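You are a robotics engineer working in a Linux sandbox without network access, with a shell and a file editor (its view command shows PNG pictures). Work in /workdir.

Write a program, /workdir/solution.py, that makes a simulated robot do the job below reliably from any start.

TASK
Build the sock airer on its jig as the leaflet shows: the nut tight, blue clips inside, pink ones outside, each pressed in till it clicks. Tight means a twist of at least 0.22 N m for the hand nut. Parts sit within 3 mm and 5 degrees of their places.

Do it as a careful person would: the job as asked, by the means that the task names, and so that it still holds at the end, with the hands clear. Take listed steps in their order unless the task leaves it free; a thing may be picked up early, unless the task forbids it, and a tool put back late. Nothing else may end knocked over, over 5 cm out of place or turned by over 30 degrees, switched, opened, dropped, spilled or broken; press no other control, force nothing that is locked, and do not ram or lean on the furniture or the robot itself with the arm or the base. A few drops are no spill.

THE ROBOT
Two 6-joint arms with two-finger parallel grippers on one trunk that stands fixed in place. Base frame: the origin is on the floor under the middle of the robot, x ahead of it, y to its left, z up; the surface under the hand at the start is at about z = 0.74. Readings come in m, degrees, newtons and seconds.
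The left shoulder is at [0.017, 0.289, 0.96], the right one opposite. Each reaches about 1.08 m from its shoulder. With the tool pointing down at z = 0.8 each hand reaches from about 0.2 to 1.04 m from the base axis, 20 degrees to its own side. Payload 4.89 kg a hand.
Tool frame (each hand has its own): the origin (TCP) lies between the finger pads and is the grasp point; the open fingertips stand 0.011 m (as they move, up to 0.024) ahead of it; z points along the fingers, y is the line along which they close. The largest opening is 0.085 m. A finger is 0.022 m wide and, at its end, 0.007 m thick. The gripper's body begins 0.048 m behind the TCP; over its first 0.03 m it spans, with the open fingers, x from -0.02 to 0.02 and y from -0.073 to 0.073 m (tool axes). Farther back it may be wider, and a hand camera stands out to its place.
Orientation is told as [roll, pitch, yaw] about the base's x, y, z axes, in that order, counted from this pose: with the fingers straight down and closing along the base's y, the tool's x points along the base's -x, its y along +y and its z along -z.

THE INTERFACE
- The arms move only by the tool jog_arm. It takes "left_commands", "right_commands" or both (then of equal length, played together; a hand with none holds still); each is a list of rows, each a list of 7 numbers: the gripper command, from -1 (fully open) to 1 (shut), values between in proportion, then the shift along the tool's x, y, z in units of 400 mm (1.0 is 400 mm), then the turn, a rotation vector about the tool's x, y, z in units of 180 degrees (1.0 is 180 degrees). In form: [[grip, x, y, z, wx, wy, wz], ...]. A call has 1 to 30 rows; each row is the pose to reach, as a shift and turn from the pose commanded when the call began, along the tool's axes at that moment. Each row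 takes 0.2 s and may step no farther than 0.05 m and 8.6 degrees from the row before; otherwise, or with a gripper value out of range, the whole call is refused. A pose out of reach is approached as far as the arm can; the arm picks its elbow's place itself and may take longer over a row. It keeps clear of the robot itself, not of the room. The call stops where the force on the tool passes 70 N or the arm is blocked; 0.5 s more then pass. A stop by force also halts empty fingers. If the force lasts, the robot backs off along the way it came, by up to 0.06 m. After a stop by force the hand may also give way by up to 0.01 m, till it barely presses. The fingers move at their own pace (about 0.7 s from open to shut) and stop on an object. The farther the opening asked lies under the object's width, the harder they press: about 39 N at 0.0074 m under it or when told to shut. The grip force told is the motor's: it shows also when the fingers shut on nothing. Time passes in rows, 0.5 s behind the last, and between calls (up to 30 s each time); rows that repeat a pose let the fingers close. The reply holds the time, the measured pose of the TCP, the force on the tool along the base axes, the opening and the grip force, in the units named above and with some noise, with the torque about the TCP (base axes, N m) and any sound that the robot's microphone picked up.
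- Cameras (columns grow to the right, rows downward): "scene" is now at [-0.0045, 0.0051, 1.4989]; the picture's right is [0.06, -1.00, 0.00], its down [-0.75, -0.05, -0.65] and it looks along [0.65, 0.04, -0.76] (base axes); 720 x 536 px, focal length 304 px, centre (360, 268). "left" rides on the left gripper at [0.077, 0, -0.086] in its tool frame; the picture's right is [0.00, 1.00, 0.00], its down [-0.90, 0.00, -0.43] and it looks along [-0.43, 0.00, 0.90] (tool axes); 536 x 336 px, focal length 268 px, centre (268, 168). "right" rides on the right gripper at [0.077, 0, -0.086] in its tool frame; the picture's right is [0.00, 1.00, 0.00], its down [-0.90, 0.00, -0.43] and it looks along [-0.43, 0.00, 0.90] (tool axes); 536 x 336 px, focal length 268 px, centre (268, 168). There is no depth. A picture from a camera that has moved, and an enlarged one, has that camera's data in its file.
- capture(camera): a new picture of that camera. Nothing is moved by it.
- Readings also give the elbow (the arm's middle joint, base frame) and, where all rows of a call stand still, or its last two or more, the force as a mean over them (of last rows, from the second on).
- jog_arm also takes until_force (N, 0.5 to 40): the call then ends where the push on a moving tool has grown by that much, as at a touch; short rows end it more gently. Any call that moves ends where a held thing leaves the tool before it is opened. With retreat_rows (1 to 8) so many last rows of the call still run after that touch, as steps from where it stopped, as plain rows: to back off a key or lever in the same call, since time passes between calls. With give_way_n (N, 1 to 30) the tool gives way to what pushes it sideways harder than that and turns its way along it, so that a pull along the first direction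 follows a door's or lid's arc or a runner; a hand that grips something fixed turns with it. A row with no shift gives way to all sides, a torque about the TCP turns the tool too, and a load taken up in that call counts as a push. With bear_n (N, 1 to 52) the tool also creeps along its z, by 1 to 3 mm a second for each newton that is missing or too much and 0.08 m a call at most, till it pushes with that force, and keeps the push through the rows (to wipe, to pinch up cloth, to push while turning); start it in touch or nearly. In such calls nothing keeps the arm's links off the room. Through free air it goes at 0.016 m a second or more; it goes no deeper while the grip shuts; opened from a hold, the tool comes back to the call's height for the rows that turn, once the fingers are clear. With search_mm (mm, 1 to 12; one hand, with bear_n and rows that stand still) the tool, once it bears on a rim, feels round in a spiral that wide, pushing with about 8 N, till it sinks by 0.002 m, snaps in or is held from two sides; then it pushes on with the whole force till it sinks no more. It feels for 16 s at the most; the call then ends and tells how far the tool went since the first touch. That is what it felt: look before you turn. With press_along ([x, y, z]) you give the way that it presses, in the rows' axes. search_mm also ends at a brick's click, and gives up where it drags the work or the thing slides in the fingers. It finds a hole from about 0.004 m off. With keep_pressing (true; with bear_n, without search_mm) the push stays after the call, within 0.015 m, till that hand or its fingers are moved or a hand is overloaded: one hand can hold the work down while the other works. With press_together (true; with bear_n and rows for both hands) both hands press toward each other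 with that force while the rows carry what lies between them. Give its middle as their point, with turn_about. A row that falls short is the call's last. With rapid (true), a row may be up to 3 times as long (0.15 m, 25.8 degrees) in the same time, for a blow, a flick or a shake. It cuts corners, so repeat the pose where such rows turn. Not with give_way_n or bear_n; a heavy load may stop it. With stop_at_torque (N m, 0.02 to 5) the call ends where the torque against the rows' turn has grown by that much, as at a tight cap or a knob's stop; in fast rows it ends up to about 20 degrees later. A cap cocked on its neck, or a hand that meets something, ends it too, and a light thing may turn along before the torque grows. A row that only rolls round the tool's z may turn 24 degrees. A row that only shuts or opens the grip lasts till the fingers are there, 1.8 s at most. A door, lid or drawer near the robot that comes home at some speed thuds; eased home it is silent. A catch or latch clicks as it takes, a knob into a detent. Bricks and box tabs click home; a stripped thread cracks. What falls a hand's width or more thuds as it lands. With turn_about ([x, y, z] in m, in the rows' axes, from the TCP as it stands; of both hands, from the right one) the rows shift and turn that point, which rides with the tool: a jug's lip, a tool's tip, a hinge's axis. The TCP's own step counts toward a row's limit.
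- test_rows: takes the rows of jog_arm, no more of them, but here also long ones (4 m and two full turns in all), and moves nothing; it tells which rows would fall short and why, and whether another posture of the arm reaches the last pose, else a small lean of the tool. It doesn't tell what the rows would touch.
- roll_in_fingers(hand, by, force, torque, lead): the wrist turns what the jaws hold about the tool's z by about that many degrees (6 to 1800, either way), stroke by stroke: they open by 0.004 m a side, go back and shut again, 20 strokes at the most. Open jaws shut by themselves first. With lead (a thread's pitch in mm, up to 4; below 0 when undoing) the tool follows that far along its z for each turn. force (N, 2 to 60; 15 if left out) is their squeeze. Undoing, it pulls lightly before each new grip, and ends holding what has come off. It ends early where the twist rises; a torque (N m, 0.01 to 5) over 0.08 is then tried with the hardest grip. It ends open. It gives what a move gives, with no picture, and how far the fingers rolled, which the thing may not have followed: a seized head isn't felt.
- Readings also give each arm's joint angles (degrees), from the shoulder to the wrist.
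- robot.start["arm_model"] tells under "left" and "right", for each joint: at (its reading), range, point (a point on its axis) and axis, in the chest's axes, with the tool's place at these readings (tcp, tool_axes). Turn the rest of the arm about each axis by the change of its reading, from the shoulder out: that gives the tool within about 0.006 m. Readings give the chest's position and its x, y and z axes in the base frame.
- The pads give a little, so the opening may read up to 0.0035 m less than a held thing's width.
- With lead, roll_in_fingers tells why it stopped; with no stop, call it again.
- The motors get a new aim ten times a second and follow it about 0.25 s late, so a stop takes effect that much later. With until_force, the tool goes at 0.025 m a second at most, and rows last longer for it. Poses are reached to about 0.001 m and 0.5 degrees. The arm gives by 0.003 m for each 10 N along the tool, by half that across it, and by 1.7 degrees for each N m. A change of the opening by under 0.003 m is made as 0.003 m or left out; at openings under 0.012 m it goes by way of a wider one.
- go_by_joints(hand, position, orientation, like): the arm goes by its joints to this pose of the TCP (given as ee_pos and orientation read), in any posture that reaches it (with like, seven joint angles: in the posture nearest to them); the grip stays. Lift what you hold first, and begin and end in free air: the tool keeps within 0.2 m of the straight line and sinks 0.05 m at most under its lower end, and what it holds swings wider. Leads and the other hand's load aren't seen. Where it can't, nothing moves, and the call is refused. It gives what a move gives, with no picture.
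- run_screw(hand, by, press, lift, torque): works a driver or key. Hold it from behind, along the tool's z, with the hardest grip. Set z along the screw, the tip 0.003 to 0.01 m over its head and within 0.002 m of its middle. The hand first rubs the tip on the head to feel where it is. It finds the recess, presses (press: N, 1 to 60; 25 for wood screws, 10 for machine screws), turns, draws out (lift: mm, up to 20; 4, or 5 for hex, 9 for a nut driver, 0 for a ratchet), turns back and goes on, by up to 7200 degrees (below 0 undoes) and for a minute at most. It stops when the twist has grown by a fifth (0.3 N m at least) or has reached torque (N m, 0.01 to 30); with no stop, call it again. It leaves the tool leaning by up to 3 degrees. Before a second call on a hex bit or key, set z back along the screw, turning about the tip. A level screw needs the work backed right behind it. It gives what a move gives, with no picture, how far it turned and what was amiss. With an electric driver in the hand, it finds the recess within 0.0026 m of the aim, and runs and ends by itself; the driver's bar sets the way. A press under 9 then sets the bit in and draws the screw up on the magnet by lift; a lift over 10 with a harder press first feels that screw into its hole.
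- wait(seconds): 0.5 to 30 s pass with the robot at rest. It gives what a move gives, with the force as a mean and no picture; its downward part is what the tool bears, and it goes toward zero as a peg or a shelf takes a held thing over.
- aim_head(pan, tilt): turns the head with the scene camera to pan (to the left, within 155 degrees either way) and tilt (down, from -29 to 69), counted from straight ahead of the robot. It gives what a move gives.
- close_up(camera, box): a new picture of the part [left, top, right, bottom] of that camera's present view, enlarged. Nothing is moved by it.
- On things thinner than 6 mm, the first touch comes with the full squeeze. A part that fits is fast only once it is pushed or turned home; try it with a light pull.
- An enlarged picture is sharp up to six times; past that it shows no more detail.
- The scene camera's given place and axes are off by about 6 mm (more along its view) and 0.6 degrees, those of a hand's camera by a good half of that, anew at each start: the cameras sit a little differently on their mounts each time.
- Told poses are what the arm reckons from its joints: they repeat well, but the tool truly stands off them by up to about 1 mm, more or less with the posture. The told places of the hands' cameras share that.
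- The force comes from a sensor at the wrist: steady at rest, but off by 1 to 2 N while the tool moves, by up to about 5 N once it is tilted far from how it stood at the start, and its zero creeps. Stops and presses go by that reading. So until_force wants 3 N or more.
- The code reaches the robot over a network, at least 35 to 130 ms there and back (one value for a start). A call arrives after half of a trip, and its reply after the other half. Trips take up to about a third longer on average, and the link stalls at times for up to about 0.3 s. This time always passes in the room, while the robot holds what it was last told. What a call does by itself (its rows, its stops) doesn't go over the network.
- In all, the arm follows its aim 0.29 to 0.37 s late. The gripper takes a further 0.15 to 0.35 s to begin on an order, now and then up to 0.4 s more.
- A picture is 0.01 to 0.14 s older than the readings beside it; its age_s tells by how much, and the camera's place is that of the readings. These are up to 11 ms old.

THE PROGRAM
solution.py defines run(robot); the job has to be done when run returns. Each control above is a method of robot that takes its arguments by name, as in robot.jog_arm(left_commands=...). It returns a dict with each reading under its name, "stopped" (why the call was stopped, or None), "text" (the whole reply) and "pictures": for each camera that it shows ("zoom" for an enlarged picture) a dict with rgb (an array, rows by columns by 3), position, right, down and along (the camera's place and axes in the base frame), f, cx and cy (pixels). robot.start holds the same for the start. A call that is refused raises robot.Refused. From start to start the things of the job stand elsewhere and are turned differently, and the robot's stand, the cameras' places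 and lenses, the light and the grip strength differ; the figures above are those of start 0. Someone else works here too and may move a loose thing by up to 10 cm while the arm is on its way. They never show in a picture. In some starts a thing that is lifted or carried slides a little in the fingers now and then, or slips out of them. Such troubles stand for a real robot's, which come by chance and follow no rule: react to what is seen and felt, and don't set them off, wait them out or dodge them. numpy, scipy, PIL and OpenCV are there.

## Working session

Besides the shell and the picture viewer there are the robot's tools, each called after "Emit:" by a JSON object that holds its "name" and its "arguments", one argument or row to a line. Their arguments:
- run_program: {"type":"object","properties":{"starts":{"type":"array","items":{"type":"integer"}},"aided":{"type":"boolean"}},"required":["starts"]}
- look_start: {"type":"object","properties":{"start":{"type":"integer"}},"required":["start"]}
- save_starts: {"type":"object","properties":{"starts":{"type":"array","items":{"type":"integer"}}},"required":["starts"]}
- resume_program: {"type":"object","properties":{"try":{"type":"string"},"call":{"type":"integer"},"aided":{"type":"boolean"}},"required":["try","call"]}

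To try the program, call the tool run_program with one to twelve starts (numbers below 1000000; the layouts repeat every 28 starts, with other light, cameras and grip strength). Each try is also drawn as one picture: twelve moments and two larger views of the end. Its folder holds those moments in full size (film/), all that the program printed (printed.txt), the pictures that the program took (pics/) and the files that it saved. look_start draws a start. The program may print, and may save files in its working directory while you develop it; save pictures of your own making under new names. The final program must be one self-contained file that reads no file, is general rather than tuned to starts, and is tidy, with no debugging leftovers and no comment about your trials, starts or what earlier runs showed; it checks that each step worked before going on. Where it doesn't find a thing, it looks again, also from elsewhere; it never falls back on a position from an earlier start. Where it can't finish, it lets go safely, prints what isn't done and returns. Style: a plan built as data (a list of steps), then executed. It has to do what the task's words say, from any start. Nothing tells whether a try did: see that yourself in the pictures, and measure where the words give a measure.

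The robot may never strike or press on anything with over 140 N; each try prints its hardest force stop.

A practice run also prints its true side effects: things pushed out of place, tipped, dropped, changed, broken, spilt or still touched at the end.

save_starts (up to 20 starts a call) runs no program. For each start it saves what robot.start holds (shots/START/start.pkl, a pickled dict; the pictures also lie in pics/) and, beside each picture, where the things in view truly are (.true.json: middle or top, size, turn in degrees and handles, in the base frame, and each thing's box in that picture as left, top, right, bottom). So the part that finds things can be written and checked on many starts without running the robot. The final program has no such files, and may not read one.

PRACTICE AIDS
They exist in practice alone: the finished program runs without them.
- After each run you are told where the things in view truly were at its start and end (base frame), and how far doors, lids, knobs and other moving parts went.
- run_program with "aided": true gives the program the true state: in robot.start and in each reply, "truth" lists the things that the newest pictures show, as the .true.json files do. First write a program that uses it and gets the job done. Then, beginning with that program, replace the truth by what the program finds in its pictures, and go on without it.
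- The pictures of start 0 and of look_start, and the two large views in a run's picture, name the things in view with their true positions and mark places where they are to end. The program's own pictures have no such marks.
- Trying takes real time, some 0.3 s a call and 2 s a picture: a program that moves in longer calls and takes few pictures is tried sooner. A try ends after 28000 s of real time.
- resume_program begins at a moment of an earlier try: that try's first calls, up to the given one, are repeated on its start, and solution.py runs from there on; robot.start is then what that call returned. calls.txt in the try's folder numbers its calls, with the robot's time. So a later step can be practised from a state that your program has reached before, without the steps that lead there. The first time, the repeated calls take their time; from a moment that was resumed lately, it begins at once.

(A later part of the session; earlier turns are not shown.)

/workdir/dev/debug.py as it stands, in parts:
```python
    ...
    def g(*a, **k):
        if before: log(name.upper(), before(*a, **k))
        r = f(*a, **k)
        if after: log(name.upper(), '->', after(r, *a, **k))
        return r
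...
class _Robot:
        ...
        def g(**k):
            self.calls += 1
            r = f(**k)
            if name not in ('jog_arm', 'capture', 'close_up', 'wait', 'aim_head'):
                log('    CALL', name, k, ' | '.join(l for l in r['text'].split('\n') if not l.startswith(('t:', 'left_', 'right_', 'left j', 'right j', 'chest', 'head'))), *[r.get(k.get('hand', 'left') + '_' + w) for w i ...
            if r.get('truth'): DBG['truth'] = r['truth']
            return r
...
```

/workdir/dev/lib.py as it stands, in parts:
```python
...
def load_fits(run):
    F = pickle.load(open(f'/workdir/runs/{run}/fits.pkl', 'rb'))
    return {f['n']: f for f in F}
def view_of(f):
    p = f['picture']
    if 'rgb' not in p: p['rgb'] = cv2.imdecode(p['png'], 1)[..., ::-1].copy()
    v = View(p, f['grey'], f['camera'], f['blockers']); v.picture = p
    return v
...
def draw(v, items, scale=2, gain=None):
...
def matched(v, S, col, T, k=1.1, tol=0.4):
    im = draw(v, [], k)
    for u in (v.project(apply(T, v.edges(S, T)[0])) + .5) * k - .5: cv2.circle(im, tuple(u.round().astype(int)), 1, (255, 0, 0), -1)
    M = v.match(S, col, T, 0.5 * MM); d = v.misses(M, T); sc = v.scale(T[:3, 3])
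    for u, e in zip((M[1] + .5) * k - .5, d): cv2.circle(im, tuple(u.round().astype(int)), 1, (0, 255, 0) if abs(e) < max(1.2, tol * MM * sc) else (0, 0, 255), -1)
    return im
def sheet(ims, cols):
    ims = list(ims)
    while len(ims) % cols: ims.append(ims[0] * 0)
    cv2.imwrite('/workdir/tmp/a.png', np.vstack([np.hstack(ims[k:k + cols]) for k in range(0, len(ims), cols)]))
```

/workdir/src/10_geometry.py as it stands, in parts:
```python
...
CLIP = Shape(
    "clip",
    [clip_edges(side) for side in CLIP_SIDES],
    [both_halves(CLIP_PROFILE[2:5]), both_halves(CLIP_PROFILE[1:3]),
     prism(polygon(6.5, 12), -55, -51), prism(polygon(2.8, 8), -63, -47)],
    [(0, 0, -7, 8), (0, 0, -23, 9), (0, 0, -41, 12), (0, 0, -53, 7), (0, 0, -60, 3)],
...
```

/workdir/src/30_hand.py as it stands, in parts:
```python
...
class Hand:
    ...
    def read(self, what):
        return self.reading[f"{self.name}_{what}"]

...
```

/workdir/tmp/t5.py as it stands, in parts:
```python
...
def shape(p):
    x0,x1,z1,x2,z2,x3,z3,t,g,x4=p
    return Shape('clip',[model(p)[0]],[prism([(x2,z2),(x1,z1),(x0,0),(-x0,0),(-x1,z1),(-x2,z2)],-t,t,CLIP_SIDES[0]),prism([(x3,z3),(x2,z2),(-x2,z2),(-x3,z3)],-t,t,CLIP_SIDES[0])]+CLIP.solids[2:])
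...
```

```bash
cd /workdir && grep -v "^  fit\|TAKE_STOCK" runs/064_start161/log.txt | grep -v "^    t.* w 0.0853" | cut -c1-190 | head -170
```

```text
CHECKPOINT 565 fit pink clip 6
EXAMINE pink [861.81  49.14 747.7 ]
    t1375.5 r 27  [0.8417, 0.0383, 0.9162] [-7.7, -6.4, 120.8] F [-0.1, -0.4, 0.9] w 0.0041 0.0 
CARVE -> 649
MAKE_OUT clip 649 [861.3 45.4 749.4 | 44.71 9.03 -91.28] -> [857.9 74.4 746.3 | 90.92 -2.42 -175.08] seen 0.83
CHOOSE_GRASP -> None
CHOOSE_GRASP -> None
DRAG_FREE [857.9 74.4 746.3 | 90.92 -2.42 -175.08]
DRAG_FREE -> False [857.9 74.4 746.3 | 90.92 -2.42 -175.08]
RAKE_OUT [857.9 74.4 746.3 | 90.92 -2.42 -175.08] r 133
    t1423.9 l 2  [0.8603, 0.0921, 0.9153] [8.7, 4.9, 137.1] F [-0.4, 0.8, 0.1] w 0.0 36.6 
    t1435.0 l 47  [0.8873, 0.1704, 0.8156] [36.3, -45.7, -155.9] F [-1.5, 1.8, 0.3] w 0.0 36.3 
    t1437.0 l 6  [0.8717, 0.127, 0.7844] [36.7, -46.0, -155.9] F [-0.9, 2.5, 0.2] w 0.0 36.2 
    t1443.7 l 30 {'until_force': 4} [0.8619, 0.1007, 0.765] [36.6, -46.0, -155.9] F [-1.3, 2.0, -0.1] w 0.0 36.0 
    t1445.4 l 11 {'until_force': 4} [0.862, 0.1011, 0.763] [36.7, -46.0, -155.9] F [-1.4, 2.0, 1.3] w 0.0 35.9 stopped in row 6 (left hand): touch
    t1448.6 l 12 {'until_force': 20} [0.8724, 0.0781, 0.7631] [36.6, -46.0, -155.9] F [-1.1, 2.3, 0.1] w 0.0 36.3 
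    t1449.9 l 2  [0.8728, 0.078, 0.764] [36.8, -46.0, -156.0] F [-0.4, 1.9, 2.5] w 0.0035 0.1 
    t1451.3 l 3  [0.8744, 0.0844, 0.767] [36.6, -46.0, -155.9] F [-1.2, 1.7, -0.4] w 0.0041 0.1 
    t1453.0 l 5  [0.8843, 0.1107, 0.7862] [36.6, -46.0, -155.8] F [-1.5, 1.7, -0.3] w 0.0041 0.1 
RAKE_OUT -> True [860.6 68.7 746.3 | 90.92 -2.42 -175.08]
    t1456.4 l 10  [0.8989, 0.2392, 0.9014] [39.1, -34.1, -158.8] F [-0.7, 1.8, 0.0] w 0.0041 0.1 
EXAMINE pink [860.31  34.82 747.7 ]
CARVE -> 775
MAKE_OUT clip 775 [864.1 33.2 755.8 | -62.05 7.12 96.77] -> [857.9 59.5 745.5 | -91.15 1.67 4.61] seen 0.93
CHOOSE_GRASP -> None
CHOOSE_GRASP -> None
DRAG_FREE [857.9 59.5 745.5 | -91.15 1.67 4.61]
DRAG_FREE -> False [857.9 59.5 745.5 | -91.15 1.67 4.61]
RAKE_OUT [857.9 59.5 745.5 | -91.15 1.67 4.61] r 134
    t1536.1 r 2  [0.8803, -0.0625, 0.8859] [-32.4, -24.4, 166.1] F [0.1, -0.3, 1.4] w 0.0 36.6 
    t1542.5 r 28  [0.8619, -0.088, 0.8151] [36.3, 45.9, -34.4] F [0.2, -0.2, 1.6] w 0.0 35.9 
    t1544.5 r 6  [0.854, -0.0415, 0.7849] [36.4, 45.9, -34.3] F [0.0, -0.7, 1.1] w 0.0 36.3 
    t1551.2 r 30 {'until_force': 4} [0.8488, -0.0137, 0.7658] [36.4, 45.9, -34.3] F [0.1, -0.4, 1.4] w 0.0 35.8 
    t1553.1 r 11 {'until_force': 4} [0.8488, -0.0136, 0.7631] [36.4, 45.9, -34.3] F [0.6, -0.2, 2.6] w 0.0 36.1 stopped in row 7 (right hand): touch
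    t1556.3 r 12 {'until_force': 20} [0.9039, -0.0095, 0.7632] [36.4, 45.9, -34.3] F [-0.4, -0.3, 1.8] w 0.0 36.5 
    t1557.8 r 2  [0.9043, -0.0093, 0.7643] [36.6, 45.9, -33.7] F [0.6, 0.1, 4.1] w 0.0035 0.1 
    t1559.2 r 3  [0.9054, -0.0158, 0.7673] [36.4, 45.9, -33.8] F [0.2, 0.0, 1.0] w 0.0041 0.1 
    t1560.9 r 5  [0.91, -0.0438, 0.7863] [36.4, 45.9, -33.8] F [0.3, -0.4, 1.6] w 0.0041 0.1 
RAKE_OUT -> True [871.6 60.6 745.5 | -91.15 1.67 4.61]
    t1566.6 r 22  [0.3574, -0.5984, 1.0773] [0.5, 0.0, -0.2] F [0.3, -0.5, 1.2] w 0.0041 0.0 
EXAMINE pink [872.56  39.6  747.7 ]
    t1594.6 r 27  [0.8535, 0.0279, 0.9137] [-7.5, -6.1, 120.3] F [0.0, -0.7, 1.2] w 0.0041 0.1 
CARVE -> 521
MAKE_OUT clip 521 [872.8 39.8 748.3 | -32.27 -6.93 122.07] -> [854.7 59.4 746.1 | -90.51 0.76 37.80] seen 0.79
CHOOSE_GRASP -> None
CHOOSE_GRASP -> None
DRAG_FREE [854.7 59.4 746.1 | -90.51 0.76 37.80]
DRAG_FREE -> False [854.7 59.4 746.1 | -90.51 0.76 37.80]
RAKE_OUT [854.7 59.4 746.1 | -90.51 0.76 37.80] r 141
    t1634.0 r 2  [0.8305, -0.0698, 0.8711] [-4.9, -50.1, 75.6] F [-0.4, -0.7, 0.8] w 0.0 36.5 
    t1637.0 r 11  [0.8726, -0.0757, 0.8259] [-43.8, -22.0, 158.8] F [0.1, -0.7, 0.7] w 0.0 36.4 
    t1639.0 r 6  [0.8717, -0.0334, 0.7888] [-43.9, -21.5, 158.9] F [0.0, -1.0, 0.9] w 0.0 36.3 
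    t1645.7 r 30 {'until_force': 4} [0.8725, -0.0079, 0.7658] [-43.9, -21.5, 158.9] F [0.1, -0.9, 1.2] w 0.0 35.7 
    t1647.7 r 11 {'until_force': 4} [0.8725, -0.0083, 0.7632] [-43.9, -21.6, 158.9] F [0.2, -0.9, 1.8] w 0.0 36.1 stopped in row 7 (right hand): touch
    t1650.8 r 12 {'until_force': 20} [0.9147, 0.0255, 0.763] [-43.9, -21.5, 158.9] F [0.0, -1.0, 1.6] w 0.0 36.3 
    t1652.2 r 2  [0.9151, 0.0251, 0.7639] [-44.0, -21.5, 158.9] F [0.1, -0.6, 3.3] w 0.0041 0.1 
    t1653.5 r 3  [0.9152, 0.0197, 0.7681] [-43.9, -21.5, 158.9] F [0.2, -0.6, 0.9] w 0.0041 0.1 
    t1655.3 r 5  [0.9151, -0.0057, 0.7908] [-43.9, -21.5, 158.8] F [0.1, -0.3, 0.5] w 0.0041 0.0 
RAKE_OUT -> True [865.5 67.8 746.1 | -90.51 0.76 37.80]
    t1664.2 r 33  [0.36, -0.5997, 1.0804] [-0.2, 0.0, 0.4] F [0.7, -0.5, 1.0] w 0.0041 0.2 
EXAMINE pink [882.83  63.91 747.7 ]
CARVE -> 490
MAKE_OUT clip 490 [883.1 62.4 747.4 | -30.31 -0.28 154.99] -> [857.2 74.1 745.7 | -90.49 -0.79 63.86] seen 0.85
CHOOSE_GRASP -> None
CHOOSE_GRASP -> None
DRAG_FREE [857.2 74.1 745.7 | -90.49 -0.79 63.86]
    t1720.2 l 2  [0.8675, 0.1574, 0.8921] [32.8, -13.1, -160.7] F [-1.2, 2.1, -0.5] w 0.0 34.8 
    t1726.7 l 28  [0.8975, 0.0576, 0.8142] [0.0, -9.1, -0.1] F [-1.1, 1.1, 0.4] w 0.0 34.8 
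    t1733.5 l 30 {'until_force': 4} [0.8977, 0.057, 0.7804] [0.0, -9.1, -0.1] F [-0.7, 1.2, 0.6] w 0.0 34.3 
    t1735.5 l 11 {'until_force': 4} [0.8978, 0.0569, 0.7775] [0.0, -9.0, -0.1] F [-0.4, 1.3, 1.3] w 0.0 34.8 stopped in row 7 (left hand): touch
    t1738.6 l 12 {'until_force': 20} [0.9182, 0.0703, 0.7773] [-0.1, -9.1, -0.1] F [-1.9, -0.2, 4.0] w 0.0 35.2 
    t1740.6 l 2  [0.9183, 0.0703, 0.7776] [0.0, -9.1, -0.1] F [-1.2, 1.1, 0.4] w 0.0035 0.0 
    t1742.6 l 3  [0.9185, 0.0709, 0.7823] [0.0, -9.0, -0.1] F [-0.7, 1.0, -0.2] w 0.0041 0.0 
    t1744.5 l 5  [0.9182, 0.071, 0.8169] [0.0, -9.1, -0.1] F [-0.6, 1.0, -0.2] w 0.0041 0.0 
DRAG_FREE -> True [877.9 88.0 745.7 | -90.49 -0.79 63.86]
    t1750.4 l 24  [0.8982, 0.2003, 0.9509] [24.6, -17.5, -158.1] F [-1.2, 1.9, -0.4] w 0.0041 0.0 
    t1752.6 l 2  [0.8982, 0.2002, 0.9508] [24.5, -17.5, -158.1] F [-0.9, 1.7, -0.6] w 0.0847 0.2 
EXAMINE pink [904.13  76.53 747.7 ]
    t1755.9 l 5  [0.8938, 0.1022, 0.9188] [9.6, -3.9, -169.6] F [-0.9, 1.9, -0.2] w 0.0847 0.1 
    t1757.7 l 3  [0.8608, 0.1264, 0.9069] [18.8, 6.5, -170.3] F [-0.3, 1.9, 0.1] w 0.0847 0.0 
    t1759.8 l 5  [0.9067, 0.1552, 0.9007] [24.8, -18.0, -158.9] F [-1.4, 1.8, -0.1] w 0.0847 0.1 
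    t1761.6 l 3  [0.9125, 0.1792, 0.8861] [32.1, -24.8, -158.2] F [-1.2, 2.2, 0.4] w 0.0847 0.0 
    t1765.3 l 13  [0.9134, 0.1635, 0.8966] [-21.4, -28.4, -50.4] F [-0.8, 2.5, -0.4] w 0.0847 0.0 
CARVE -> 583
MAKE_OUT clip 583 [906.0 79.3 751.8 | -48.31 0.05 154.93] -> [878.2 87.8 745.6 | -89.68 1.57 63.94] seen 0.80
CHOOSE_GRASP -> cost 105 left pink clip at [878.2 87.8 745.6 | -89.68 1.57 63.94] tool [918.6 68.6 766.7 | 1.58 5.68 154.10] hold [-46.6 0.0 16.6 | 84.00 0.00 90.00] rolls 167 -2 spare 0.014
    t1779.6 l 2  [0.9134, 0.1635, 0.8967] [-21.4, -28.4, -50.5] F [-1.0, 2.5, -0.2] w 0.0328 0.2 
    t1787.7 l 32  [0.9195, 0.0692, 0.7999] [1.8, 5.6, 154.2] F [-0.7, 1.5, 0.2] w 0.0328 0.1 
    settle x2 [0.9188, 0.0702, 0.7999] [2.0, 5.9, 155.1] key err [ 0.12  0.17 -0.78] ang 0.54
    t1793.0 l 12 {'until_force': 5} [0.9182, 0.07, 0.7661] [1.9, 5.9, 155.0] F [-0.6, 1.6, 0.1] w 0.0328 0.1 
    t1794.5 l 2  [0.9182, 0.07, 0.7663] [1.9, 5.9, 155.0] F [-0.6, 1.3, 0.6] w 0.0212 44.3 
    t1796.0 l 4 {'until_force': 15} [0.9183, 0.0702, 0.7824] [1.9, 6.0, 155.0] F [-0.6, 1.7, -0.6] w 0.0212 44.8 
PICK -> [-46.1 0.0 16.1 | 84.00 0.00 90.00] key [16.57 -0.   22.66]
HAND_OVER 
    t1806.4 l 43  [0.487, -0.1335, 0.965] [-0.7, -84.0, -51.7] F [-1.2, 2.6, 1.1] w 0.0209 44.6 
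MEASURE_HOLD -> [-24.8 0.0 -17.5 | 45.49 0.51 90.40] key [20.16  0.71 26.66]
MEASURE_HOLD -> None
TROUBLE the pink clip did not pass from hand to hand
PUT_ASIDE pink clip
    t1815.4 l 24  [0.6231, 0.3063, 0.7953] [-0.9, -7.3, 38.5] F [-0.9, 0.8, 0.7] w 0.0209 44.8 
    t1819.4 l 28 {'until_force': 4} [0.6232, 0.3066, 0.7679] [-0.8, -7.2, 38.5] F [-0.1, 1.1, 1.1] w 0.0209 44.4 stopped in row 17 (left hand): touch
    t1820.9 l 2  [0.6231, 0.3066, 0.7679] [-0.8, -7.2, 38.5] F [-0.9, 1.2, 0.4] w 0.0336 0.0 
    t1822.7 l 5  [0.623, 0.3066, 0.8016] [-0.8, -7.2, 38.5] F [-0.6, 1.5, 0.0] w 0.0336 0.2 
CHECKPOINT 696 fit pink clip 6
    t1826.0 l 6  [0.6433, 0.3223, 0.9821] [-0.2, 0.0, 41.2] F [-0.9, 1.2, -0.1] w 0.0336 0.1 
    t1828.0 l 2  [0.6433, 0.3223, 0.9821] [-0.2, 0.0, 41.2] F [-1.0, 1.0, 0.0] w 0.0847 0.0 
EXAMINE pink [639.   316.74 747.7 ]
    t1830.0 l 3  [0.6517, 0.3278, 0.9195] [0.1, 0.4, 40.7] F [-0.9, 1.1, 0.3] w 0.0847 0.1 
    t1832.4 l 6  [0.5512, 0.3277, 0.8951] [-24.3, -26.6, 45.5] F [-0.2, 1.3, 0.9] w 0.0847 0.1 
    t1835.4 l 9  [0.655, 0.223, 0.8912] [33.3, -11.9, 17.8] F [-1.0, 0.7, 0.4] w 0.0847 0.0 
    t1839.5 l 14  [0.7478, 0.3288, 0.8814] [26.1, 23.8, 50.9] F [-1.0, 1.2, -0.3] w 0.0847 0.1 
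    t1842.2 l 8  [0.6471, 0.4265, 0.8801] [-17.6, 30.6, 58.1] F [-0.8, 2.0, 0.1] w 0.0847 0.1 
CARVE -> 389
MAKE_OUT clip 389 [638.7 316.8 750.7 | 92.33 -0.63 36.18] -> [662.2 334.3 745.9 | 90.77 -1.52 126.23] seen 0.91
CHOOSE_GRASP -> cost 90 left pink clip at [662.2 334.3 745.9 | 90.77 -1.52 126.23] tool [630.9 310.7 766.8 | 1.52 0.77 36.25] hold [-39.5 0.0 20.4 | -90.00 0.00 -90.00] rolls 34 -0 spare 0.2
    t1856.6 l 2  [0.6472, 0.4264, 0.8801] [-17.6, 30.6, 58.1] F [-0.8, 2.1, 0.0] w 0.0328 0.1 
    t1858.7 l 7  [0.6312, 0.3103, 0.8011] [1.5, 0.8, 36.4] F [-0.5, 1.5, 0.2] w 0.0328 0.0 
    settle x0 [0.6312, 0.3103, 0.8011] [1.5, 0.8, 36.4] key err [-0.46 -0.06  0.35] ang 0.10
    t1862.0 l 12 {'until_force': 5} [0.6303, 0.3111, 0.7666] [1.4, 0.8, 36.4] F [-0.5, 1.6, 0.1] w 0.0328 0.0 
    t1863.6 l 2  [0.6303, 0.3111, 0.7666] [1.4, 0.8, 36.4] F [-0.5, 1.5, 0.6] w 0.0212 45.0 
    t1865.1 l 4 {'until_force': 15} [0.6304, 0.3112, 0.7825] [1.4, 0.8, 36.4] F [-0.5, 1.3, -0.4] w 0.0212 43.8 
PICK -> [-40.2 0.0 20.1 | -90.00 0.00 -90.00] key [22.85 -0.   20.15]
HAND_OVER 
    t1872.1 l 30  [0.4877, -0.1342, 0.971] [-49.8, -89.7, -2.5] F [-1.3, 3.0, 1.3] w 0.0209 44.6 
TROUBLE the pink clip is not made out in the fingers
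PUT_ASIDE pink clip
    t1881.0 l 25  [0.6407, 0.28, 0.8001] [-0.2, 0.0, -0.1] F [-1.0, 1.4, 0.6] w 0.0209 44.6 
TROUBLE the pink clip is not made out in the fingers
    t1885.9 l 13  [0.6802, 0.2799, 0.7999] [-0.3, -0.2, 90.0] F [-0.8, 1.4, 0.1] w 0.0209 44.8 
    t1890.4 l 30 {'until_force': 4} [0.6803, 0.2796, 0.767] [-0.3, -0.2, 89.9] F [-0.7, 1.4, 1.1] w 0.0209 44.4 stopped in row 19 (left hand): touch
    t1891.9 l 2  [0.6802, 0.2795, 0.767] [-0.3, -0.2, 89.9] F [-0.7, 1.4, 0.6] w 0.0336 0.0 
    t1893.7 l 5  [0.6798, 0.2796, 0.8008] [-0.4, -0.2, 89.9] F [-0.7, 1.5, -0.2] w 0.0336 0.0 
    t1899.3 l 19  [0.3602, 0.5998, 1.0801] [-0.2, 0.2, 0.2] F [-0.6, 0.8, 0.0] w 0.0336 0.1 
REAL 761 s, cpu 310 s
```

```bash
cd /workdir && grep -n -A12 "^HAND_OVER" runs/064_start161/log.txt | grep "fit\|MEASURE" | cut -c1-200; grep -n "MEASURE_HOLD" runs/064_start161/log.txt | cut -c1-200; cat > tmp/f3.py <<'E'
exec(open('/workdir/dev/lib.py').read())
F=load_fits('064_start161')
pics=[];ims=[]
for n in sorted(F)[::-1]:
    f=F[n]
    if f['colour'] is None and not any(f['picture'] is p for p in pics) and len(f['blockers'])==0:
        pics.append(f['picture'])
        same=[g for g in F.values() if g['picture'] is f['picture']]
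        best=max(same,key=lambda g:g['seen'])
        print([(g['n'],round(g['seen'],2)) for g in same])
        im=draw(view_of(f),[(CLIP,same[0]['R'],(0,255,0)),(CLIP,best['R'],(255,255,0))],1); ims.append(cv2.resize(im,(700,int(700*im.shape[0]/im.shape[1]))))
    if len(ims)==3: break
sheet(ims[::-1],2)
E
python tmp/f3.py
```

```text
155-  fit 28 clip None [499.6 -151.6 1009.5 | 0.93 -0.02 -142.29] seen 0.39 of 109 f 712
156-  fit 29 clip None [498.2 -150.0 1006.7 | 2.40 0.75 -142.08] seen 0.56 of 96 f 712
157-  fit 30 clip None [478.0 -121.7 991.5 | 38.52 0.37 -141.93] seen 0.62 of 81 f 712
158-  fit 31 clip None [483.2 -129.1 995.7 | 22.26 0.89 -141.24] seen 0.60 of 104 f 712
159-  fit 32 clip None [497.4 -149.3 1006.3 | 4.09 2.02 -142.13] seen 0.54 of 97 f 712
160-  fit 33 clip None [511.1 -164.2 998.6 | -27.64 -1.04 -141.04] seen 0.55 of 111 f 712
161-  fit 34 clip None [522.4 -179.3 994.4 | -37.44 -0.23 -141.44] seen 0.55 of 103 f 712
162-MEASURE_HOLD -> [-24.8 0.0 -17.5 | 45.49 0.51 90.40] key [20.16  0.71 26.66]
163-MEASURE_HOLD -> None
199-  fit 41 clip None [500.5 -149.5 1011.6 | -1.03 1.40 37.56] seen 0.53 of 97 f 729
200-  fit 42 clip None [500.2 -149.1 1008.5 | 0.56 1.35 37.60] seen 0.54 of 96 f 729
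201-  fit 43 clip None [492.8 -139.6 1006.9 | -36.31 -1.29 38.91] seen 0.59 of 88 f 729
202-  fit 44 clip None [500.2 -148.6 1012.8 | -5.81 2.14 37.94] seen 0.52 of 102 f 729
203-  fit 45 clip None [500.5 -149.4 1011.8 | -1.49 1.66 37.35] seen 0.54 of 97 f 729
204-  fit 46 clip None [501.2 -157.6 1015.6 | 18.68 2.07 37.65] seen 0.61 of 95 f 729
205-  fit 47 clip None [511.9 -165.9 1001.6 | 32.18 -0.22 37.29] seen 0.51 of 97 f 729
209-  fit 48 clip None [680.6 280.3 778.5 | 93.26 0.27 90.77] seen 0.22 of 97 f 729
162:MEASURE_HOLD -> [-24.8 0.0 -17.5 | 45.49 0.51 90.40] key [20.16  0.71 26.66]
163:MEASURE_HOLD -> NoneTraceback (most recent call last):
  File "/workdir/tmp/f3.py", line 13, in <module>
    sheet(ims[::-1],2)
    ~~~~~^^^^^^^^^^^^^
  File "<string>", line 47, in sheet
    return _nx.concatenate(arrs, 0, dtype=dtype, casting=casting)
           ~~~~~~~~~~~~~~~^^^^^^^^^^^^^^^^^^^^^^^^^^^^^^^^^^^^^^^
ValueError: need at least one array to concatenate
```

View /workdir/tmp/a.png

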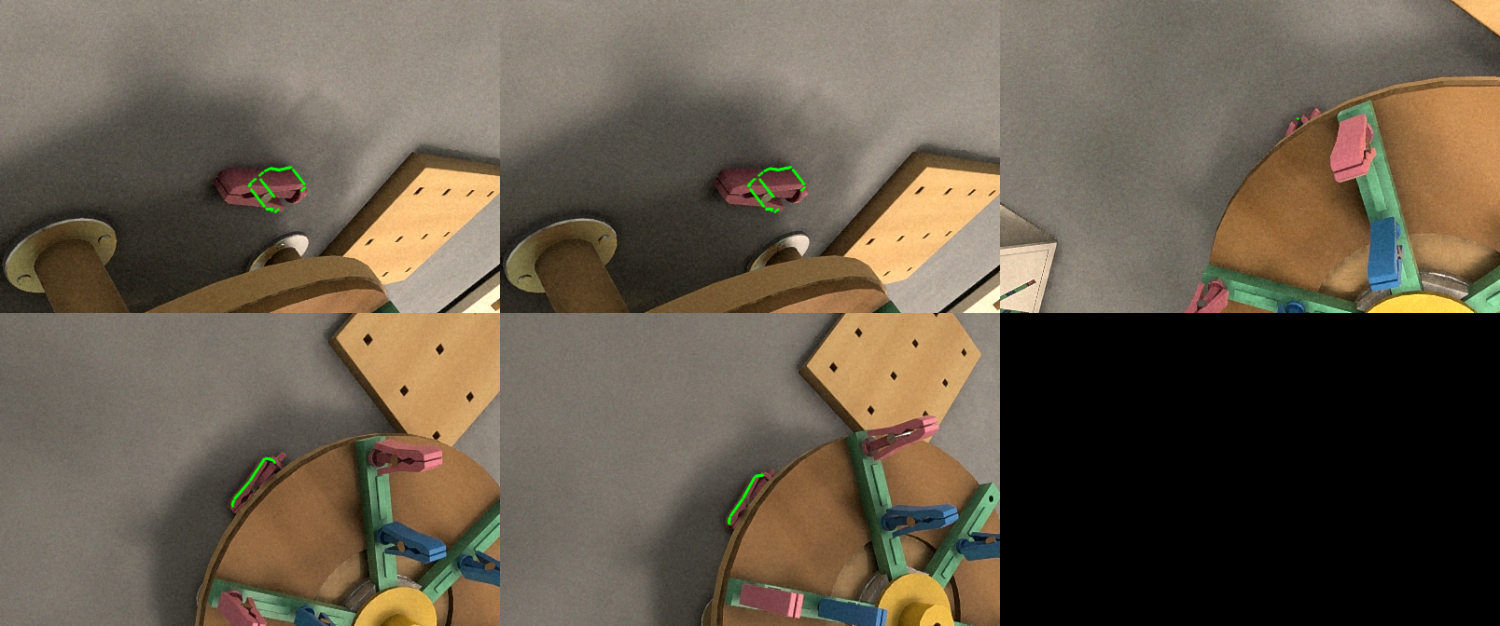

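```bash
cd /workdir && cat > tmp/f3.py <<'E'
exec(open('/workdir/dev/lib.py').read())
F=load_fits('064_start161')
ims=[]
for n in (28,41,48):
    f=F[n]; v=view_of(f)
    for im in (draw(v,[(CLIP,f['T'],(0,255,0))],1), matched(v,CLIP,None,f['R'],1)):
        ims.append(cv2.resize(im,(640,400)))
sheet(ims,2)
E
python tmp/f3.py
```

```text
(no output)
```

View /workdir/tmp/a.png

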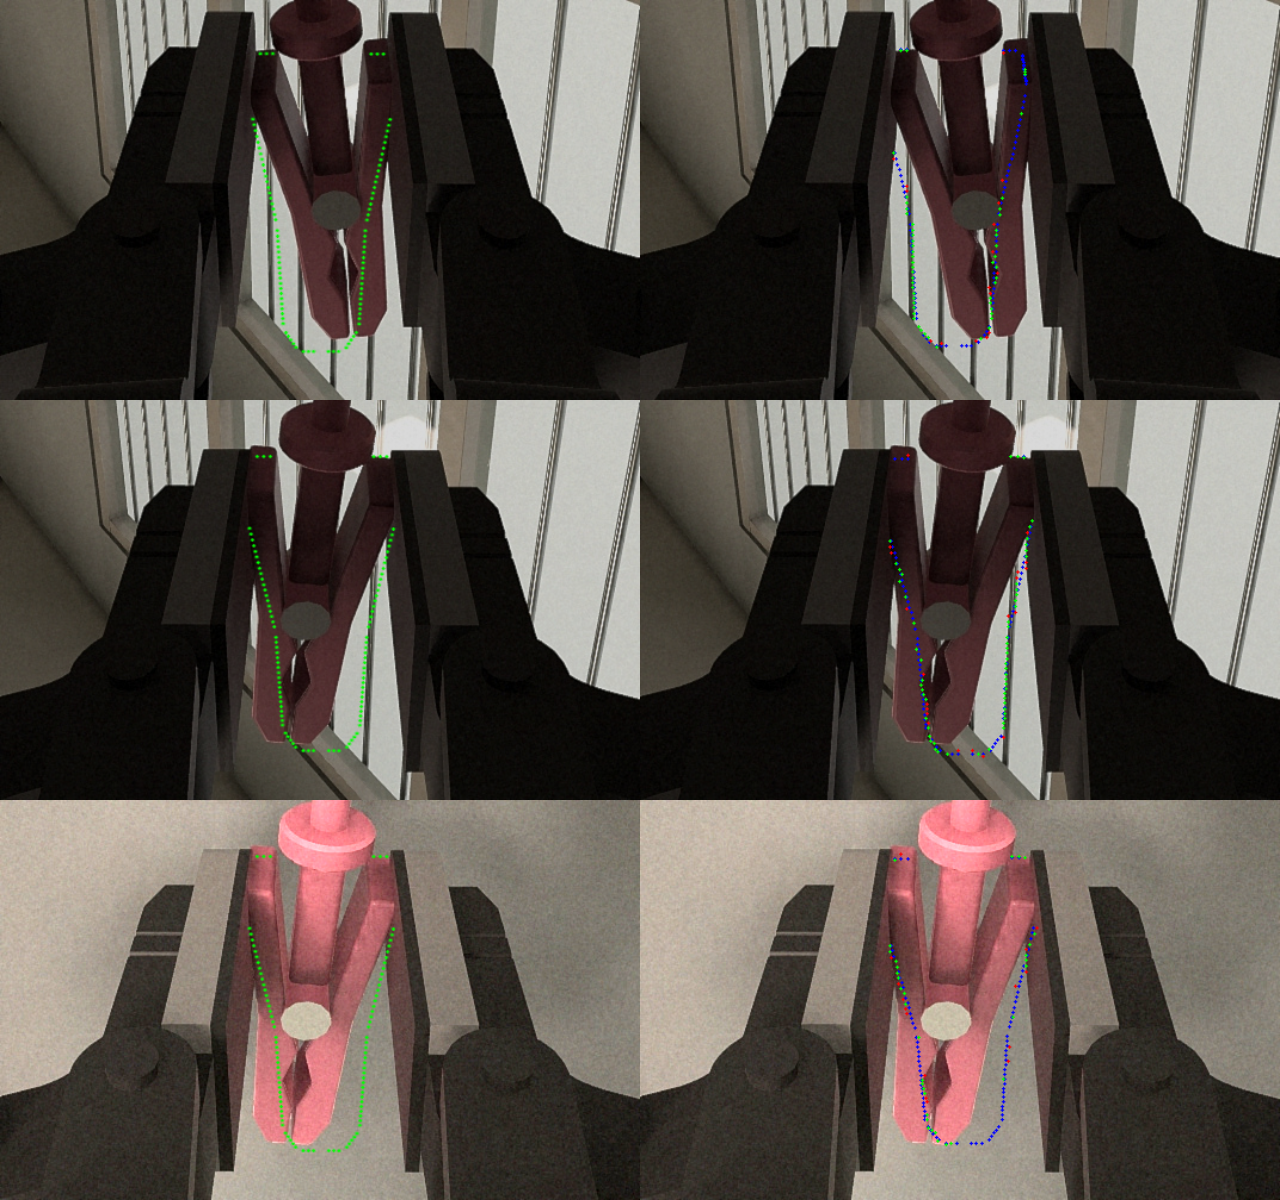

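```bash
cd /workdir && sed -n '1,175p' src/20_vision.py; grep -n -A10 "^def spread\|^def play_on" src/10_geometry.py; grep -c "^HAND_OVER $" runs/*/log.txt | grep -v ":0" | tr '\n' ' '
```

```text
# ---------------------------------------------------------------- pictures

COLOURS = {  # what has to be positive, given log(red / green) and log(blue / green) with the table's grey at zero
    "green": lambda a, b: (-0.22 - a, 0.02 + 0.2 * a - b),
    "blue": lambda a, b: (-0.25 - a, b - 0.17),
    "pink": lambda a, b: (a - 0.28, b + 0.13),
    "yellow": lambda a, b: (a + 0.05, -0.21 - 0.6 * np.maximum(a, 0.1) - 0.5 * b),
    "wood": lambda a, b: (a - 0.1, -0.2 - b, 0.42 + 1.2 * a + b),
    None: lambda a, b: (np.ones(a.shape),),
}


def chroma(rgb):
    logs = np.log(rgb + 4.0)
    return np.stack([logs[..., 0] - logs[..., 1], logs[..., 2] - logs[..., 1]], -1)


def grey_of(picture):
    """The camera's colour cast, from the greyish middle of a picture."""
    rgb = cv2.blur(picture["rgb"].astype(np.float32), (5, 5))
    rgb = rgb[len(rgb) // 8:len(rgb) * 2 // 3]
    tint = chroma(rgb)
    return np.median(tint[(rgb.min(2) > 30) & (np.abs(tint).max(2) < 0.3)], 0)


def lookup(image, pixels):
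    pixels = pixels.astype(np.float32)
    return cv2.remap(image, pixels[..., 0], pixels[..., 1], cv2.INTER_LINEAR)


class View:
    """A picture, the pose of its camera and the solids that may stand in its way."""

    def __init__(self, picture, grey, camera=None, blockers=()):
        axes = np.array([picture["right"], picture["down"], picture["along"]]).T
        self.told = pose(picture["position"], Rotation.from_matrix(axes).as_matrix())
        self.camera = self.told if camera is None else camera
        self.f, self.centre = picture["f"], np.array([picture["cx"], picture["cy"]]) - 0.5
        self.image = cv2.GaussianBlur(picture["rgb"].astype(np.float32), (0, 0), 0.8)
        self.grey, self.blockers = grey, list(blockers)

    def behind(self, solids):
        """The same view with more in its way."""
        view = copy.copy(self)
        view.blockers = self.blockers + solids
        return view

    def project(self, points, camera=None):
        local = apply(inv(self.camera if camera is None else camera), points)
        return self.centre + self.f * local[..., :2] / np.maximum(local[..., 2:], 1e-3)

    def on_level(self, pixels, z):
        """Where the rays through these pixels meet the level z."""
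        rays = np.c_[(pixels - self.centre) / self.f, np.ones(len(pixels))] @ self.camera[:3, :3].T
        return self.camera[:3, 3] + rays * (z - self.camera[2, 3]) / np.minimum(rays[:, 2:], -1e-3)

    def within(self, pixels, margin=5):
        return ((pixels > margin) & (pixels < np.array(self.image.shape[1::-1]) - margin - 1)).all(-1)

    def scale(self, points):
        """Pixels to the metre at these points."""
        return self.f / np.maximum(apply(inv(self.camera), points)[..., 2], 1e-3)

    def has_colour(self, rgb, colour, leeway=0.13):
        """Where the colour shows; the leeway allows for gloss and blur."""
        tint = chroma(rgb) - self.grey
        return np.min(COLOURS[colour](tint[..., 0], tint[..., 1]), 0) > -leeway

    def mask(self, colour):
        return (self.has_colour(self.image, colour, 0) & (self.image.max(2) > 18)).astype(np.float32)

    def shows(self, points):
        return self.within(self.project(points)) & ~hidden(points, self.camera[:3, 3], self.blockers)

    def edges(self, shape, T):
        """The shape's edge samples that this view shows: points, directions, ways out, creases."""
        E, eye = shape.edges, apply(inv(T), self.camera[:3, 3])
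        sight = unit(eye - E[:, :3])
        face, wall = (E[:, 6:9] * sight).sum(1), (E[:, 9:12] * sight).sum(1)
        world = apply(T, E[:, :3])
        wide = wall * E[:, 12] * self.scale(world) > 4
        keep = np.where(wall > 0, wide | (face <= 0) & (E[:, 12] == 0), face > 0)
        keep &= self.shows(world) & ~hidden(E[:, :3], eye, shape.solids, 0.3 * MM)
        out = np.where(face[:, None] > 0, E[:, 9:12], E[:, 6:9])
        crease = (face > 0) & (wall > 0) & (E[:, 6:9] @ T[2, :3] > 0.7)
        return E[keep, :3], E[keep, 3:6], out[keep], crease[keep]

    def normals(self, T, points, along, out):
        """Pixels and outward picture normals of edge samples, for one pose or for a stack of them."""
        pixels, ahead, beyond = (self.project(p @ T[..., :3, :3].swapaxes(-1, -2) + T[..., None, :3, 3])
                                 for p in (points, points + along * 1e-4, points + out * 1e-4))
        normals = unit(ahead - pixels)[..., ::-1] * (1, -1)
        return pixels, normals * np.sign(((beyond - pixels) * normals).sum(-1, keepdims=True))

    def best_of(self, shape, colour, poses, slack):
        """Of many like poses, the one whose edges lie within slack of the strongest contrasts."""
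        unblocked, poses, scores = copy.copy(self), np.asarray(poses), []
        unblocked.blockers = []
        points, along, out, _ = unblocked.edges(shape, poses[len(poses) // 2])
        if len(points) < 8:
            return poses[len(poses) // 2]
        reach = max(2.0, slack * self.scale(poses[0][:3, 3]))
        for first in range(0, len(poses), 500):
            pixels, normals = self.normals(poses[first:first + 500], points, along, out)
            inner, outer = (lookup(self.image, pixels + normals * side) for side in (-reach, reach))
            contrast = np.linalg.norm(inner - outer, axis=2) / (np.linalg.norm(inner, axis=2) + 20)
            scores += list((contrast.clip(0, 0.3) * self.has_colour(inner, colour) * self.within(pixels, reach)).sum(1))
        return poses[np.argmax(scores)]

    def match(self, shape, colour, T, slack):
        """Picture edges near the shape's: model points, pixels, normals, and how many were sought."""
        points, along, out, crease = self.edges(shape, T)
        if not len(points):
            return points, np.zeros((0, 2)), np.zeros((0, 2)), 0
        pixels, normals = self.normals(T, points, along, out)
        reach = max(3, int(slack * self.scale(apply(T, points)).mean()))
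        steps = np.arange(-reach - 3, reach + 4)
        line = pixels[:, None] + normals[:, None] * steps[:, None]
        beside = normals[:, None, ::-1] * (1, -1)
        profile = np.mean([lookup(self.image, line + beside * k) for k in (-1.5, 0, 1.5)], 0)
        change = profile[:, 3:-1] - profile[:, 1:-3]
        slope = np.linalg.norm(change, axis=2)
        before, peak, after = slope[:, :-2], slope[:, 1:-1], slope[:, 2:]
        valid = (peak > before) & (peak >= after) & (peak > 4 + slope.min(1)[:, None]) & self.within(line[:, 3:-3], 3)
        valid &= self.has_colour(profile[:, :-6], colour) & ~(crease[:, None] & (change[:, 1:-1].sum(2) > 0))
        score = valid * peak * np.exp(-(steps[3:-3] / reach) ** 2)
        found = np.flatnonzero(score.max(1) > 0)
        at = found, score.argmax(1)[found]
        offset = steps[3:-3][at[1]] + 0.5 * (before[at] - after[at]) / (before[at] - 2 * peak[at] + after[at])
        return points[found], pixels[found] + normals[found] * offset[:, None], normals[found], len(points)

    def misses(self, matches, T, camera=None):
        """How far, in pixels, matched edges lie from those of the shape at T."""
        points, pixels, normals, _ = matches
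        return ((self.project(apply(T, points), camera) - pixels) * normals).sum(1)

    def plan(self, colour, z):
        """The colour's mask laid on the level z, as a map of the table."""
        grid = np.dstack([*MAP, np.full(MAP[0].shape, z)])
        plan = lookup(self.mask(colour), self.project(grid).clip(-9, 9999))
        plan[plan > 0] *= self.shows(grid[plan > 0])
        return plan


CELL = 2 * MM
MAP = np.meshgrid(np.arange(0.2, 1.3, CELL), np.arange(-0.8, 0.9, CELL))


def on_map(cells):
    return np.array([MAP[0][0, 0], MAP[1][0, 0]]) + np.asarray(cells) * CELL


def softened(misses, soft):
    """Residuals whose squares make a Cauchy loss, so that stray edges count little."""
    return np.sign(misses) * soft * np.sqrt(np.log1p((misses / soft) ** 2))


def fit(views, shape, colour, T, play, slack=2.5 * MM, anchor=None):
    """The pose near T that fits the views, and the share of its edges that were seen.

    play tells how far each of the six coordinates may be expected to lie from the anchor, in mm and degrees.
    """
    anchor = T if anchor is None else anchor
    play = np.asarray(play) * (MM, MM, MM, 1, 1, 1)
    x = twist(inv(anchor) @ T) / play
    scale = np.mean([view.scale(T[:3, 3]) for view in views])

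    def misses(v):
        moved = anchor @ nudge(v * play)
        return np.concatenate([view.misses(found, moved) for view, found in zip(views, matches)])

    for share in (1, 0.7, 0.4, 0.3, 0.2, 0.2):
        matches = [view.match(shape, colour, T, slack * share) for view in views]
        if len(misses(x)) < 12:
            return T, 0.0
runs/028_start23/log.txt:1 runs/029_start11/log.txt:4 runs/029_start12/log.txt:2 runs/029_start15/log.txt:4 runs/029_start19/log.txt:1 runs/029_start2/log.txt:3 runs/029_start23/log.txt:3 runs/029_start27/log.txt:2 runs/029_start4/log.txt:1 runs/029_start5/log.txt:3 runs/029_start7/log.txt:1 runs/033_start35/log.txt:1 runs/037_start69/log.txt:1 runs/039_start104/log.txt:2 runs/039_start105/log.txt:3 runs/039_start108/log.txt:1 runs/039_start85/log.txt:2 runs/039_start88/log.txt:1 runs/039_start89/log.txt:2 runs/039_start99/log.txt:1 runs/048_start101/log.txt:4 runs/048_start86/log.txt:3 runs/048_start87/log.txt:3 runs/048_start91/log.txt:2 runs/048_start93/log.txt:2 runs/048_start95/log.txt:3 runs/057_start161/log.txt:2 runs/064_start161/log.txt:2 
```

```bash
cd /workdir && sed -n '175,200p' src/20_vision.py; grep -n -A6 "def spread" src/*.py; for f in runs/0{29,33,37,39,48,57,64}_*/log.txt; do awk -v F=$f '/^PICK ->/{p=$0} /^HAND_OVER $/{h=1;next} h&&/^    t/{for(i=1;i<=NF;i++) if($i=="w") w=$(i+1)} h&&/^  fit/{h=0; print substr(F,6,length(F)-13), $2, $(NF-4), w, substr(p,8,42)}' $f; done | tee tmp/handovers.txt
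```

```text
            return T, 0.0
        soft = max(0.7, 0.3 * slack * share * scale)
        x = least_squares(lambda v: np.r_[softened(misses(v), soft), v], x, method="lm", max_nfev=60).x
        T = anchor @ nudge(x * play)
    return T, (np.abs(misses(x)) < max(1.2, 0.15 * slack * scale)).sum() / sum(found[3] for found in matches)


def best_seen(fits):
    return max(fits, key=lambda found: found[1], default=(None, 0.0))


def play_on(normal, slide, swing, stiff=0.01):
    """The play of a thing that can slide and swing on a plane; normal is in the thing's axes."""
    across = np.arange(3) == np.abs(normal).argmax()
    return np.r_[np.where(across, stiff, slide), np.where(across, swing, stiff)]


def spread(T, xs=(0,), ys=(0,), zs=(0,), pitches=(0,), yaws=(0,)):
    """A grid of poses round T, in mm and degrees along its own axes."""
    grid = np.array(list(itertools.product(xs, ys, zs, (0,), pitches, yaws)), float)
    poses = np.tile(np.eye(4), (len(grid), 1, 1))
    poses[:, :3, 3], poses[:, :3, :3] = grid[:, :3] * MM, Rotation.from_rotvec(grid[:, 3:], degrees=True).as_matrix()
    return T @ poses


def span(reach, step):
src/20_vision.py:192:def spread(T, xs=(0,), ys=(0,), zs=(0,), pitches=(0,), yaws=(0,)):
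src/20_vision.py-193-    """A grid of poses round T, in mm and degrees along its own axes."""
src/20_vision.py-194-    grid = np.array(list(itertools.product(xs, ys, zs, (0,), pitches, yaws)), float)
src/20_vision.py-195-    poses = np.tile(np.eye(4), (len(grid), 1, 1))
src/20_vision.py-196-    poses[:, :3, 3], poses[:, :3, :3] = grid[:, :3] * MM, Rotation.from_rotvec(grid[:, 3:], degrees=True).as_matrix()
src/20_vision.py-197-    return T @ poses
src/20_vision.py-198-
029_start11 141 0.94 0.0211  [-39.2 0.0 14.3 | -78.00 0.00 -90.00] key
029_start11 158 0.98 0.0211  [-39.3 0.0 18.0 | 84.00 0.00 90.00] key [
029_start11 171 0.98 0.0128  [-39.3 0.0 20.2 | -0.00 90.00 0.00] key [
029_start11 184 0.95 0.0209  [-39.9 0.0 20.0 | -90.00 0.00 -90.00] key
029_start12 176 0.97 0.0208  [-40.1 0.0 20.9 | 90.00 0.00 90.00] key [
029_start12 247 0.96 0.0208  [-38.5 0.0 20.7 | -90.00 0.00 -90.00] key
029_start15 203 0.94 0.0207  [-38.7 0.0 20.6 | -90.00 0.00 -90.00] key
029_start15 228 0.96 0.0129  [-45.9 0.0 25.2 | 180.00 -84.00 0.00] key
029_start15 274 1.00 0.012  [-38.9 0.0 25.6 | 180.00 -84.00 0.00] key
029_start15 283 0.89 0.0207  [-39.8 0.0 20.8 | -90.00 0.00 -90.00] key
029_start19 217 0.90 0.0209  [-40.0 0.0 17.4 | 84.00 0.00 90.00] key [
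029_start2 152 0.94 0.0208  [-39.5 0.0 21.1 | -90.00 0.00 -90.00] key
029_start2 167 0.96 0.0208  [-46.7 0.0 17.0 | 84.00 0.00 90.00] key [
029_start2 222 1.00 0.012  [-39.8 0.0 25.0 | 180.00 84.00 180.00] ke
029_start23 156 0.95 0.0207  [-39.5 0.0 17.3 | -84.00 0.00 -90.00] key
029_start23 165 0.96 0.0207  [-38.8 0.0 25.3 | -96.00 0.00 -90.00] key
029_start23 174 0.95 0.0207  [-39.9 0.0 20.8 | -90.00 0.00 -90.00] key
029_start27 197 0.95 0.0213  [-39.2 0.0 20.3 | 90.00 0.00 90.00] key [
029_start27 237 0.89 0.0206  [-40.0 0.0 20.3 | 90.00 0.00 90.00] key [
029_start4 123 0.87 0.0212  [-39.1 0.0 20.5 | -90.00 0.00 -90.00] key
029_start5 149 0.96 0.0208  [-39.5 0.0 14.5 | 78.00 0.00 90.00] key [
029_start5 165 0.88 0.0208  [-39.7 0.0 20.5 | 90.00 0.00 90.00] key [
029_start5 205 0.76 0.0208  [-38.9 0.0 20.4 | 90.00 0.00 90.00] key [
029_start7 125 0.94 0.0208  [-39.8 0.0 20.3 | 90.00 0.00 90.00] key [
033_start35 145 0.90 0.0213  [-39.8 0.0 20.3 | 90.00 0.00 90.00] key [
037_start69 153 0.92 0.0206  [-39.7 0.0 21.1 | 90.00 0.00 90.00] key [
039_start104 136 0.90 0.0208  [-39.9 0.0 20.6 | -90.00 0.00 -90.00] key
039_start104 221 1.00 0.0119  [-38.9 0.0 24.8 | 180.00 84.00 180.00] ke
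039_start105 135 1.00 0.0207  [-39.1 0.0 17.9 | -84.00 0.00 -90.00] key
039_start105 209 0.47 0.0119  [-38.5 0.0 25.1 | 180.00 -84.00 0.00] key
039_start105 253 1.00 0.0207  [-39.3 0.0 20.7 | -90.00 0.00 -90.00] key
039_start108 149 0.96 0.0207  [-39.2 0.0 20.5 | 90.00 0.00 90.00] key [
039_start85 145 0.89 0.0208  [-39.3 0.0 20.4 | 90.00 0.00 90.00] key [
039_start85 177 0.90 0.0208  [-39.7 0.0 20.2 | 90.00 0.00 90.00] key [
039_start88 192 0.83 0.0852  [-39.0 0.0 24.4 | 180.00 -84.00 0.00] key
039_start89 120 0.97 0.0211  [-38.4 0.0 25.3 | 96.00 0.00 90.00] key [
039_start89 168 0.92 0.0207  [-39.6 0.0 19.8 | -90.00 0.00 -90.00] key
039_start99 185 0.86 0.0216  [-46.3 0.0 25.6 | -96.00 0.00 -90.00] key
048_start101 156 0.91 0.0208  [-46.1 0.0 27.7 | 96.00 0.00 90.00] key [
048_start101 174 0.74 0.012  [-39.7 0.0 14.1 | -0.00 -78.00 180.00] ke
048_start101 191 0.88 0.012  [-39.0 0.0 26.1 | 180.00 84.00 180.00] ke
048_start101 220 0.98 0.0208  [-39.8 0.0 20.2 | -90.00 0.00 -90.00] key
048_start86 131 1.00 0.012  [-38.7 0.0 24.8 | 180.00 84.00 180.00] ke
048_start86 175 0.81 0.0208  [-39.2 0.0 21.2 | -90.00 0.00 -90.00] key
048_start86 199 0.86 0.0208  [-39.9 0.0 20.2 | 90.00 0.00 90.00] key [
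048_start87 112 0.90 0.0207  [-39.2 0.0 21.3 | -90.00 0.00 -90.00] key
048_start87 140 1.00 0.0118  [-38.8 0.0 25.6 | 180.00 -84.00 0.00] key
048_start87 166 0.89 0.0207  [-39.3 0.0 20.4 | -90.00 0.00 -90.00] key
048_start91 130 0.74 0.0207  [-39.6 0.0 20.8 | 90.00 0.00 90.00] key [
048_start91 175 0.86 0.0207  [-39.8 0.0 20.5 | -90.00 0.00 -90.00] key
048_start93 177 0.90 0.0208  [-39.8 0.0 19.7 | -90.00 0.00 -90.00] key
048_start93 293 0.99 0.0208  [-39.6 0.0 21.0 | -90.00 0.00 -90.00] key
048_start95 153 0.94 0.0208  [-38.7 0.0 25.3 | -96.00 0.00 -90.00] key
048_start95 178 0.94 0.0208  [-39.1 0.0 20.6 | 90.00 0.00 90.00] key [
048_start95 258 0.93 0.0208  [-39.8 0.0 21.1 | 90.00 0.00 90.00] key [
057_start161 15 0.80 0.0853  [-39.7 0.0 20.3 | -90.00 0.00 -90.00] key
057_start161 21 0.93 0.0212  [-38.9 0.0 14.0 | -78.00 0.00 -90.00] key
064_start161 28 0.39 0.0209  [-46.1 0.0 16.1 | 84.00 0.00 90.00] key [
064_start161 41 0.53 0.0209  [-40.2 0.0 20.1 | -90.00 0.00 -90.00] key
```

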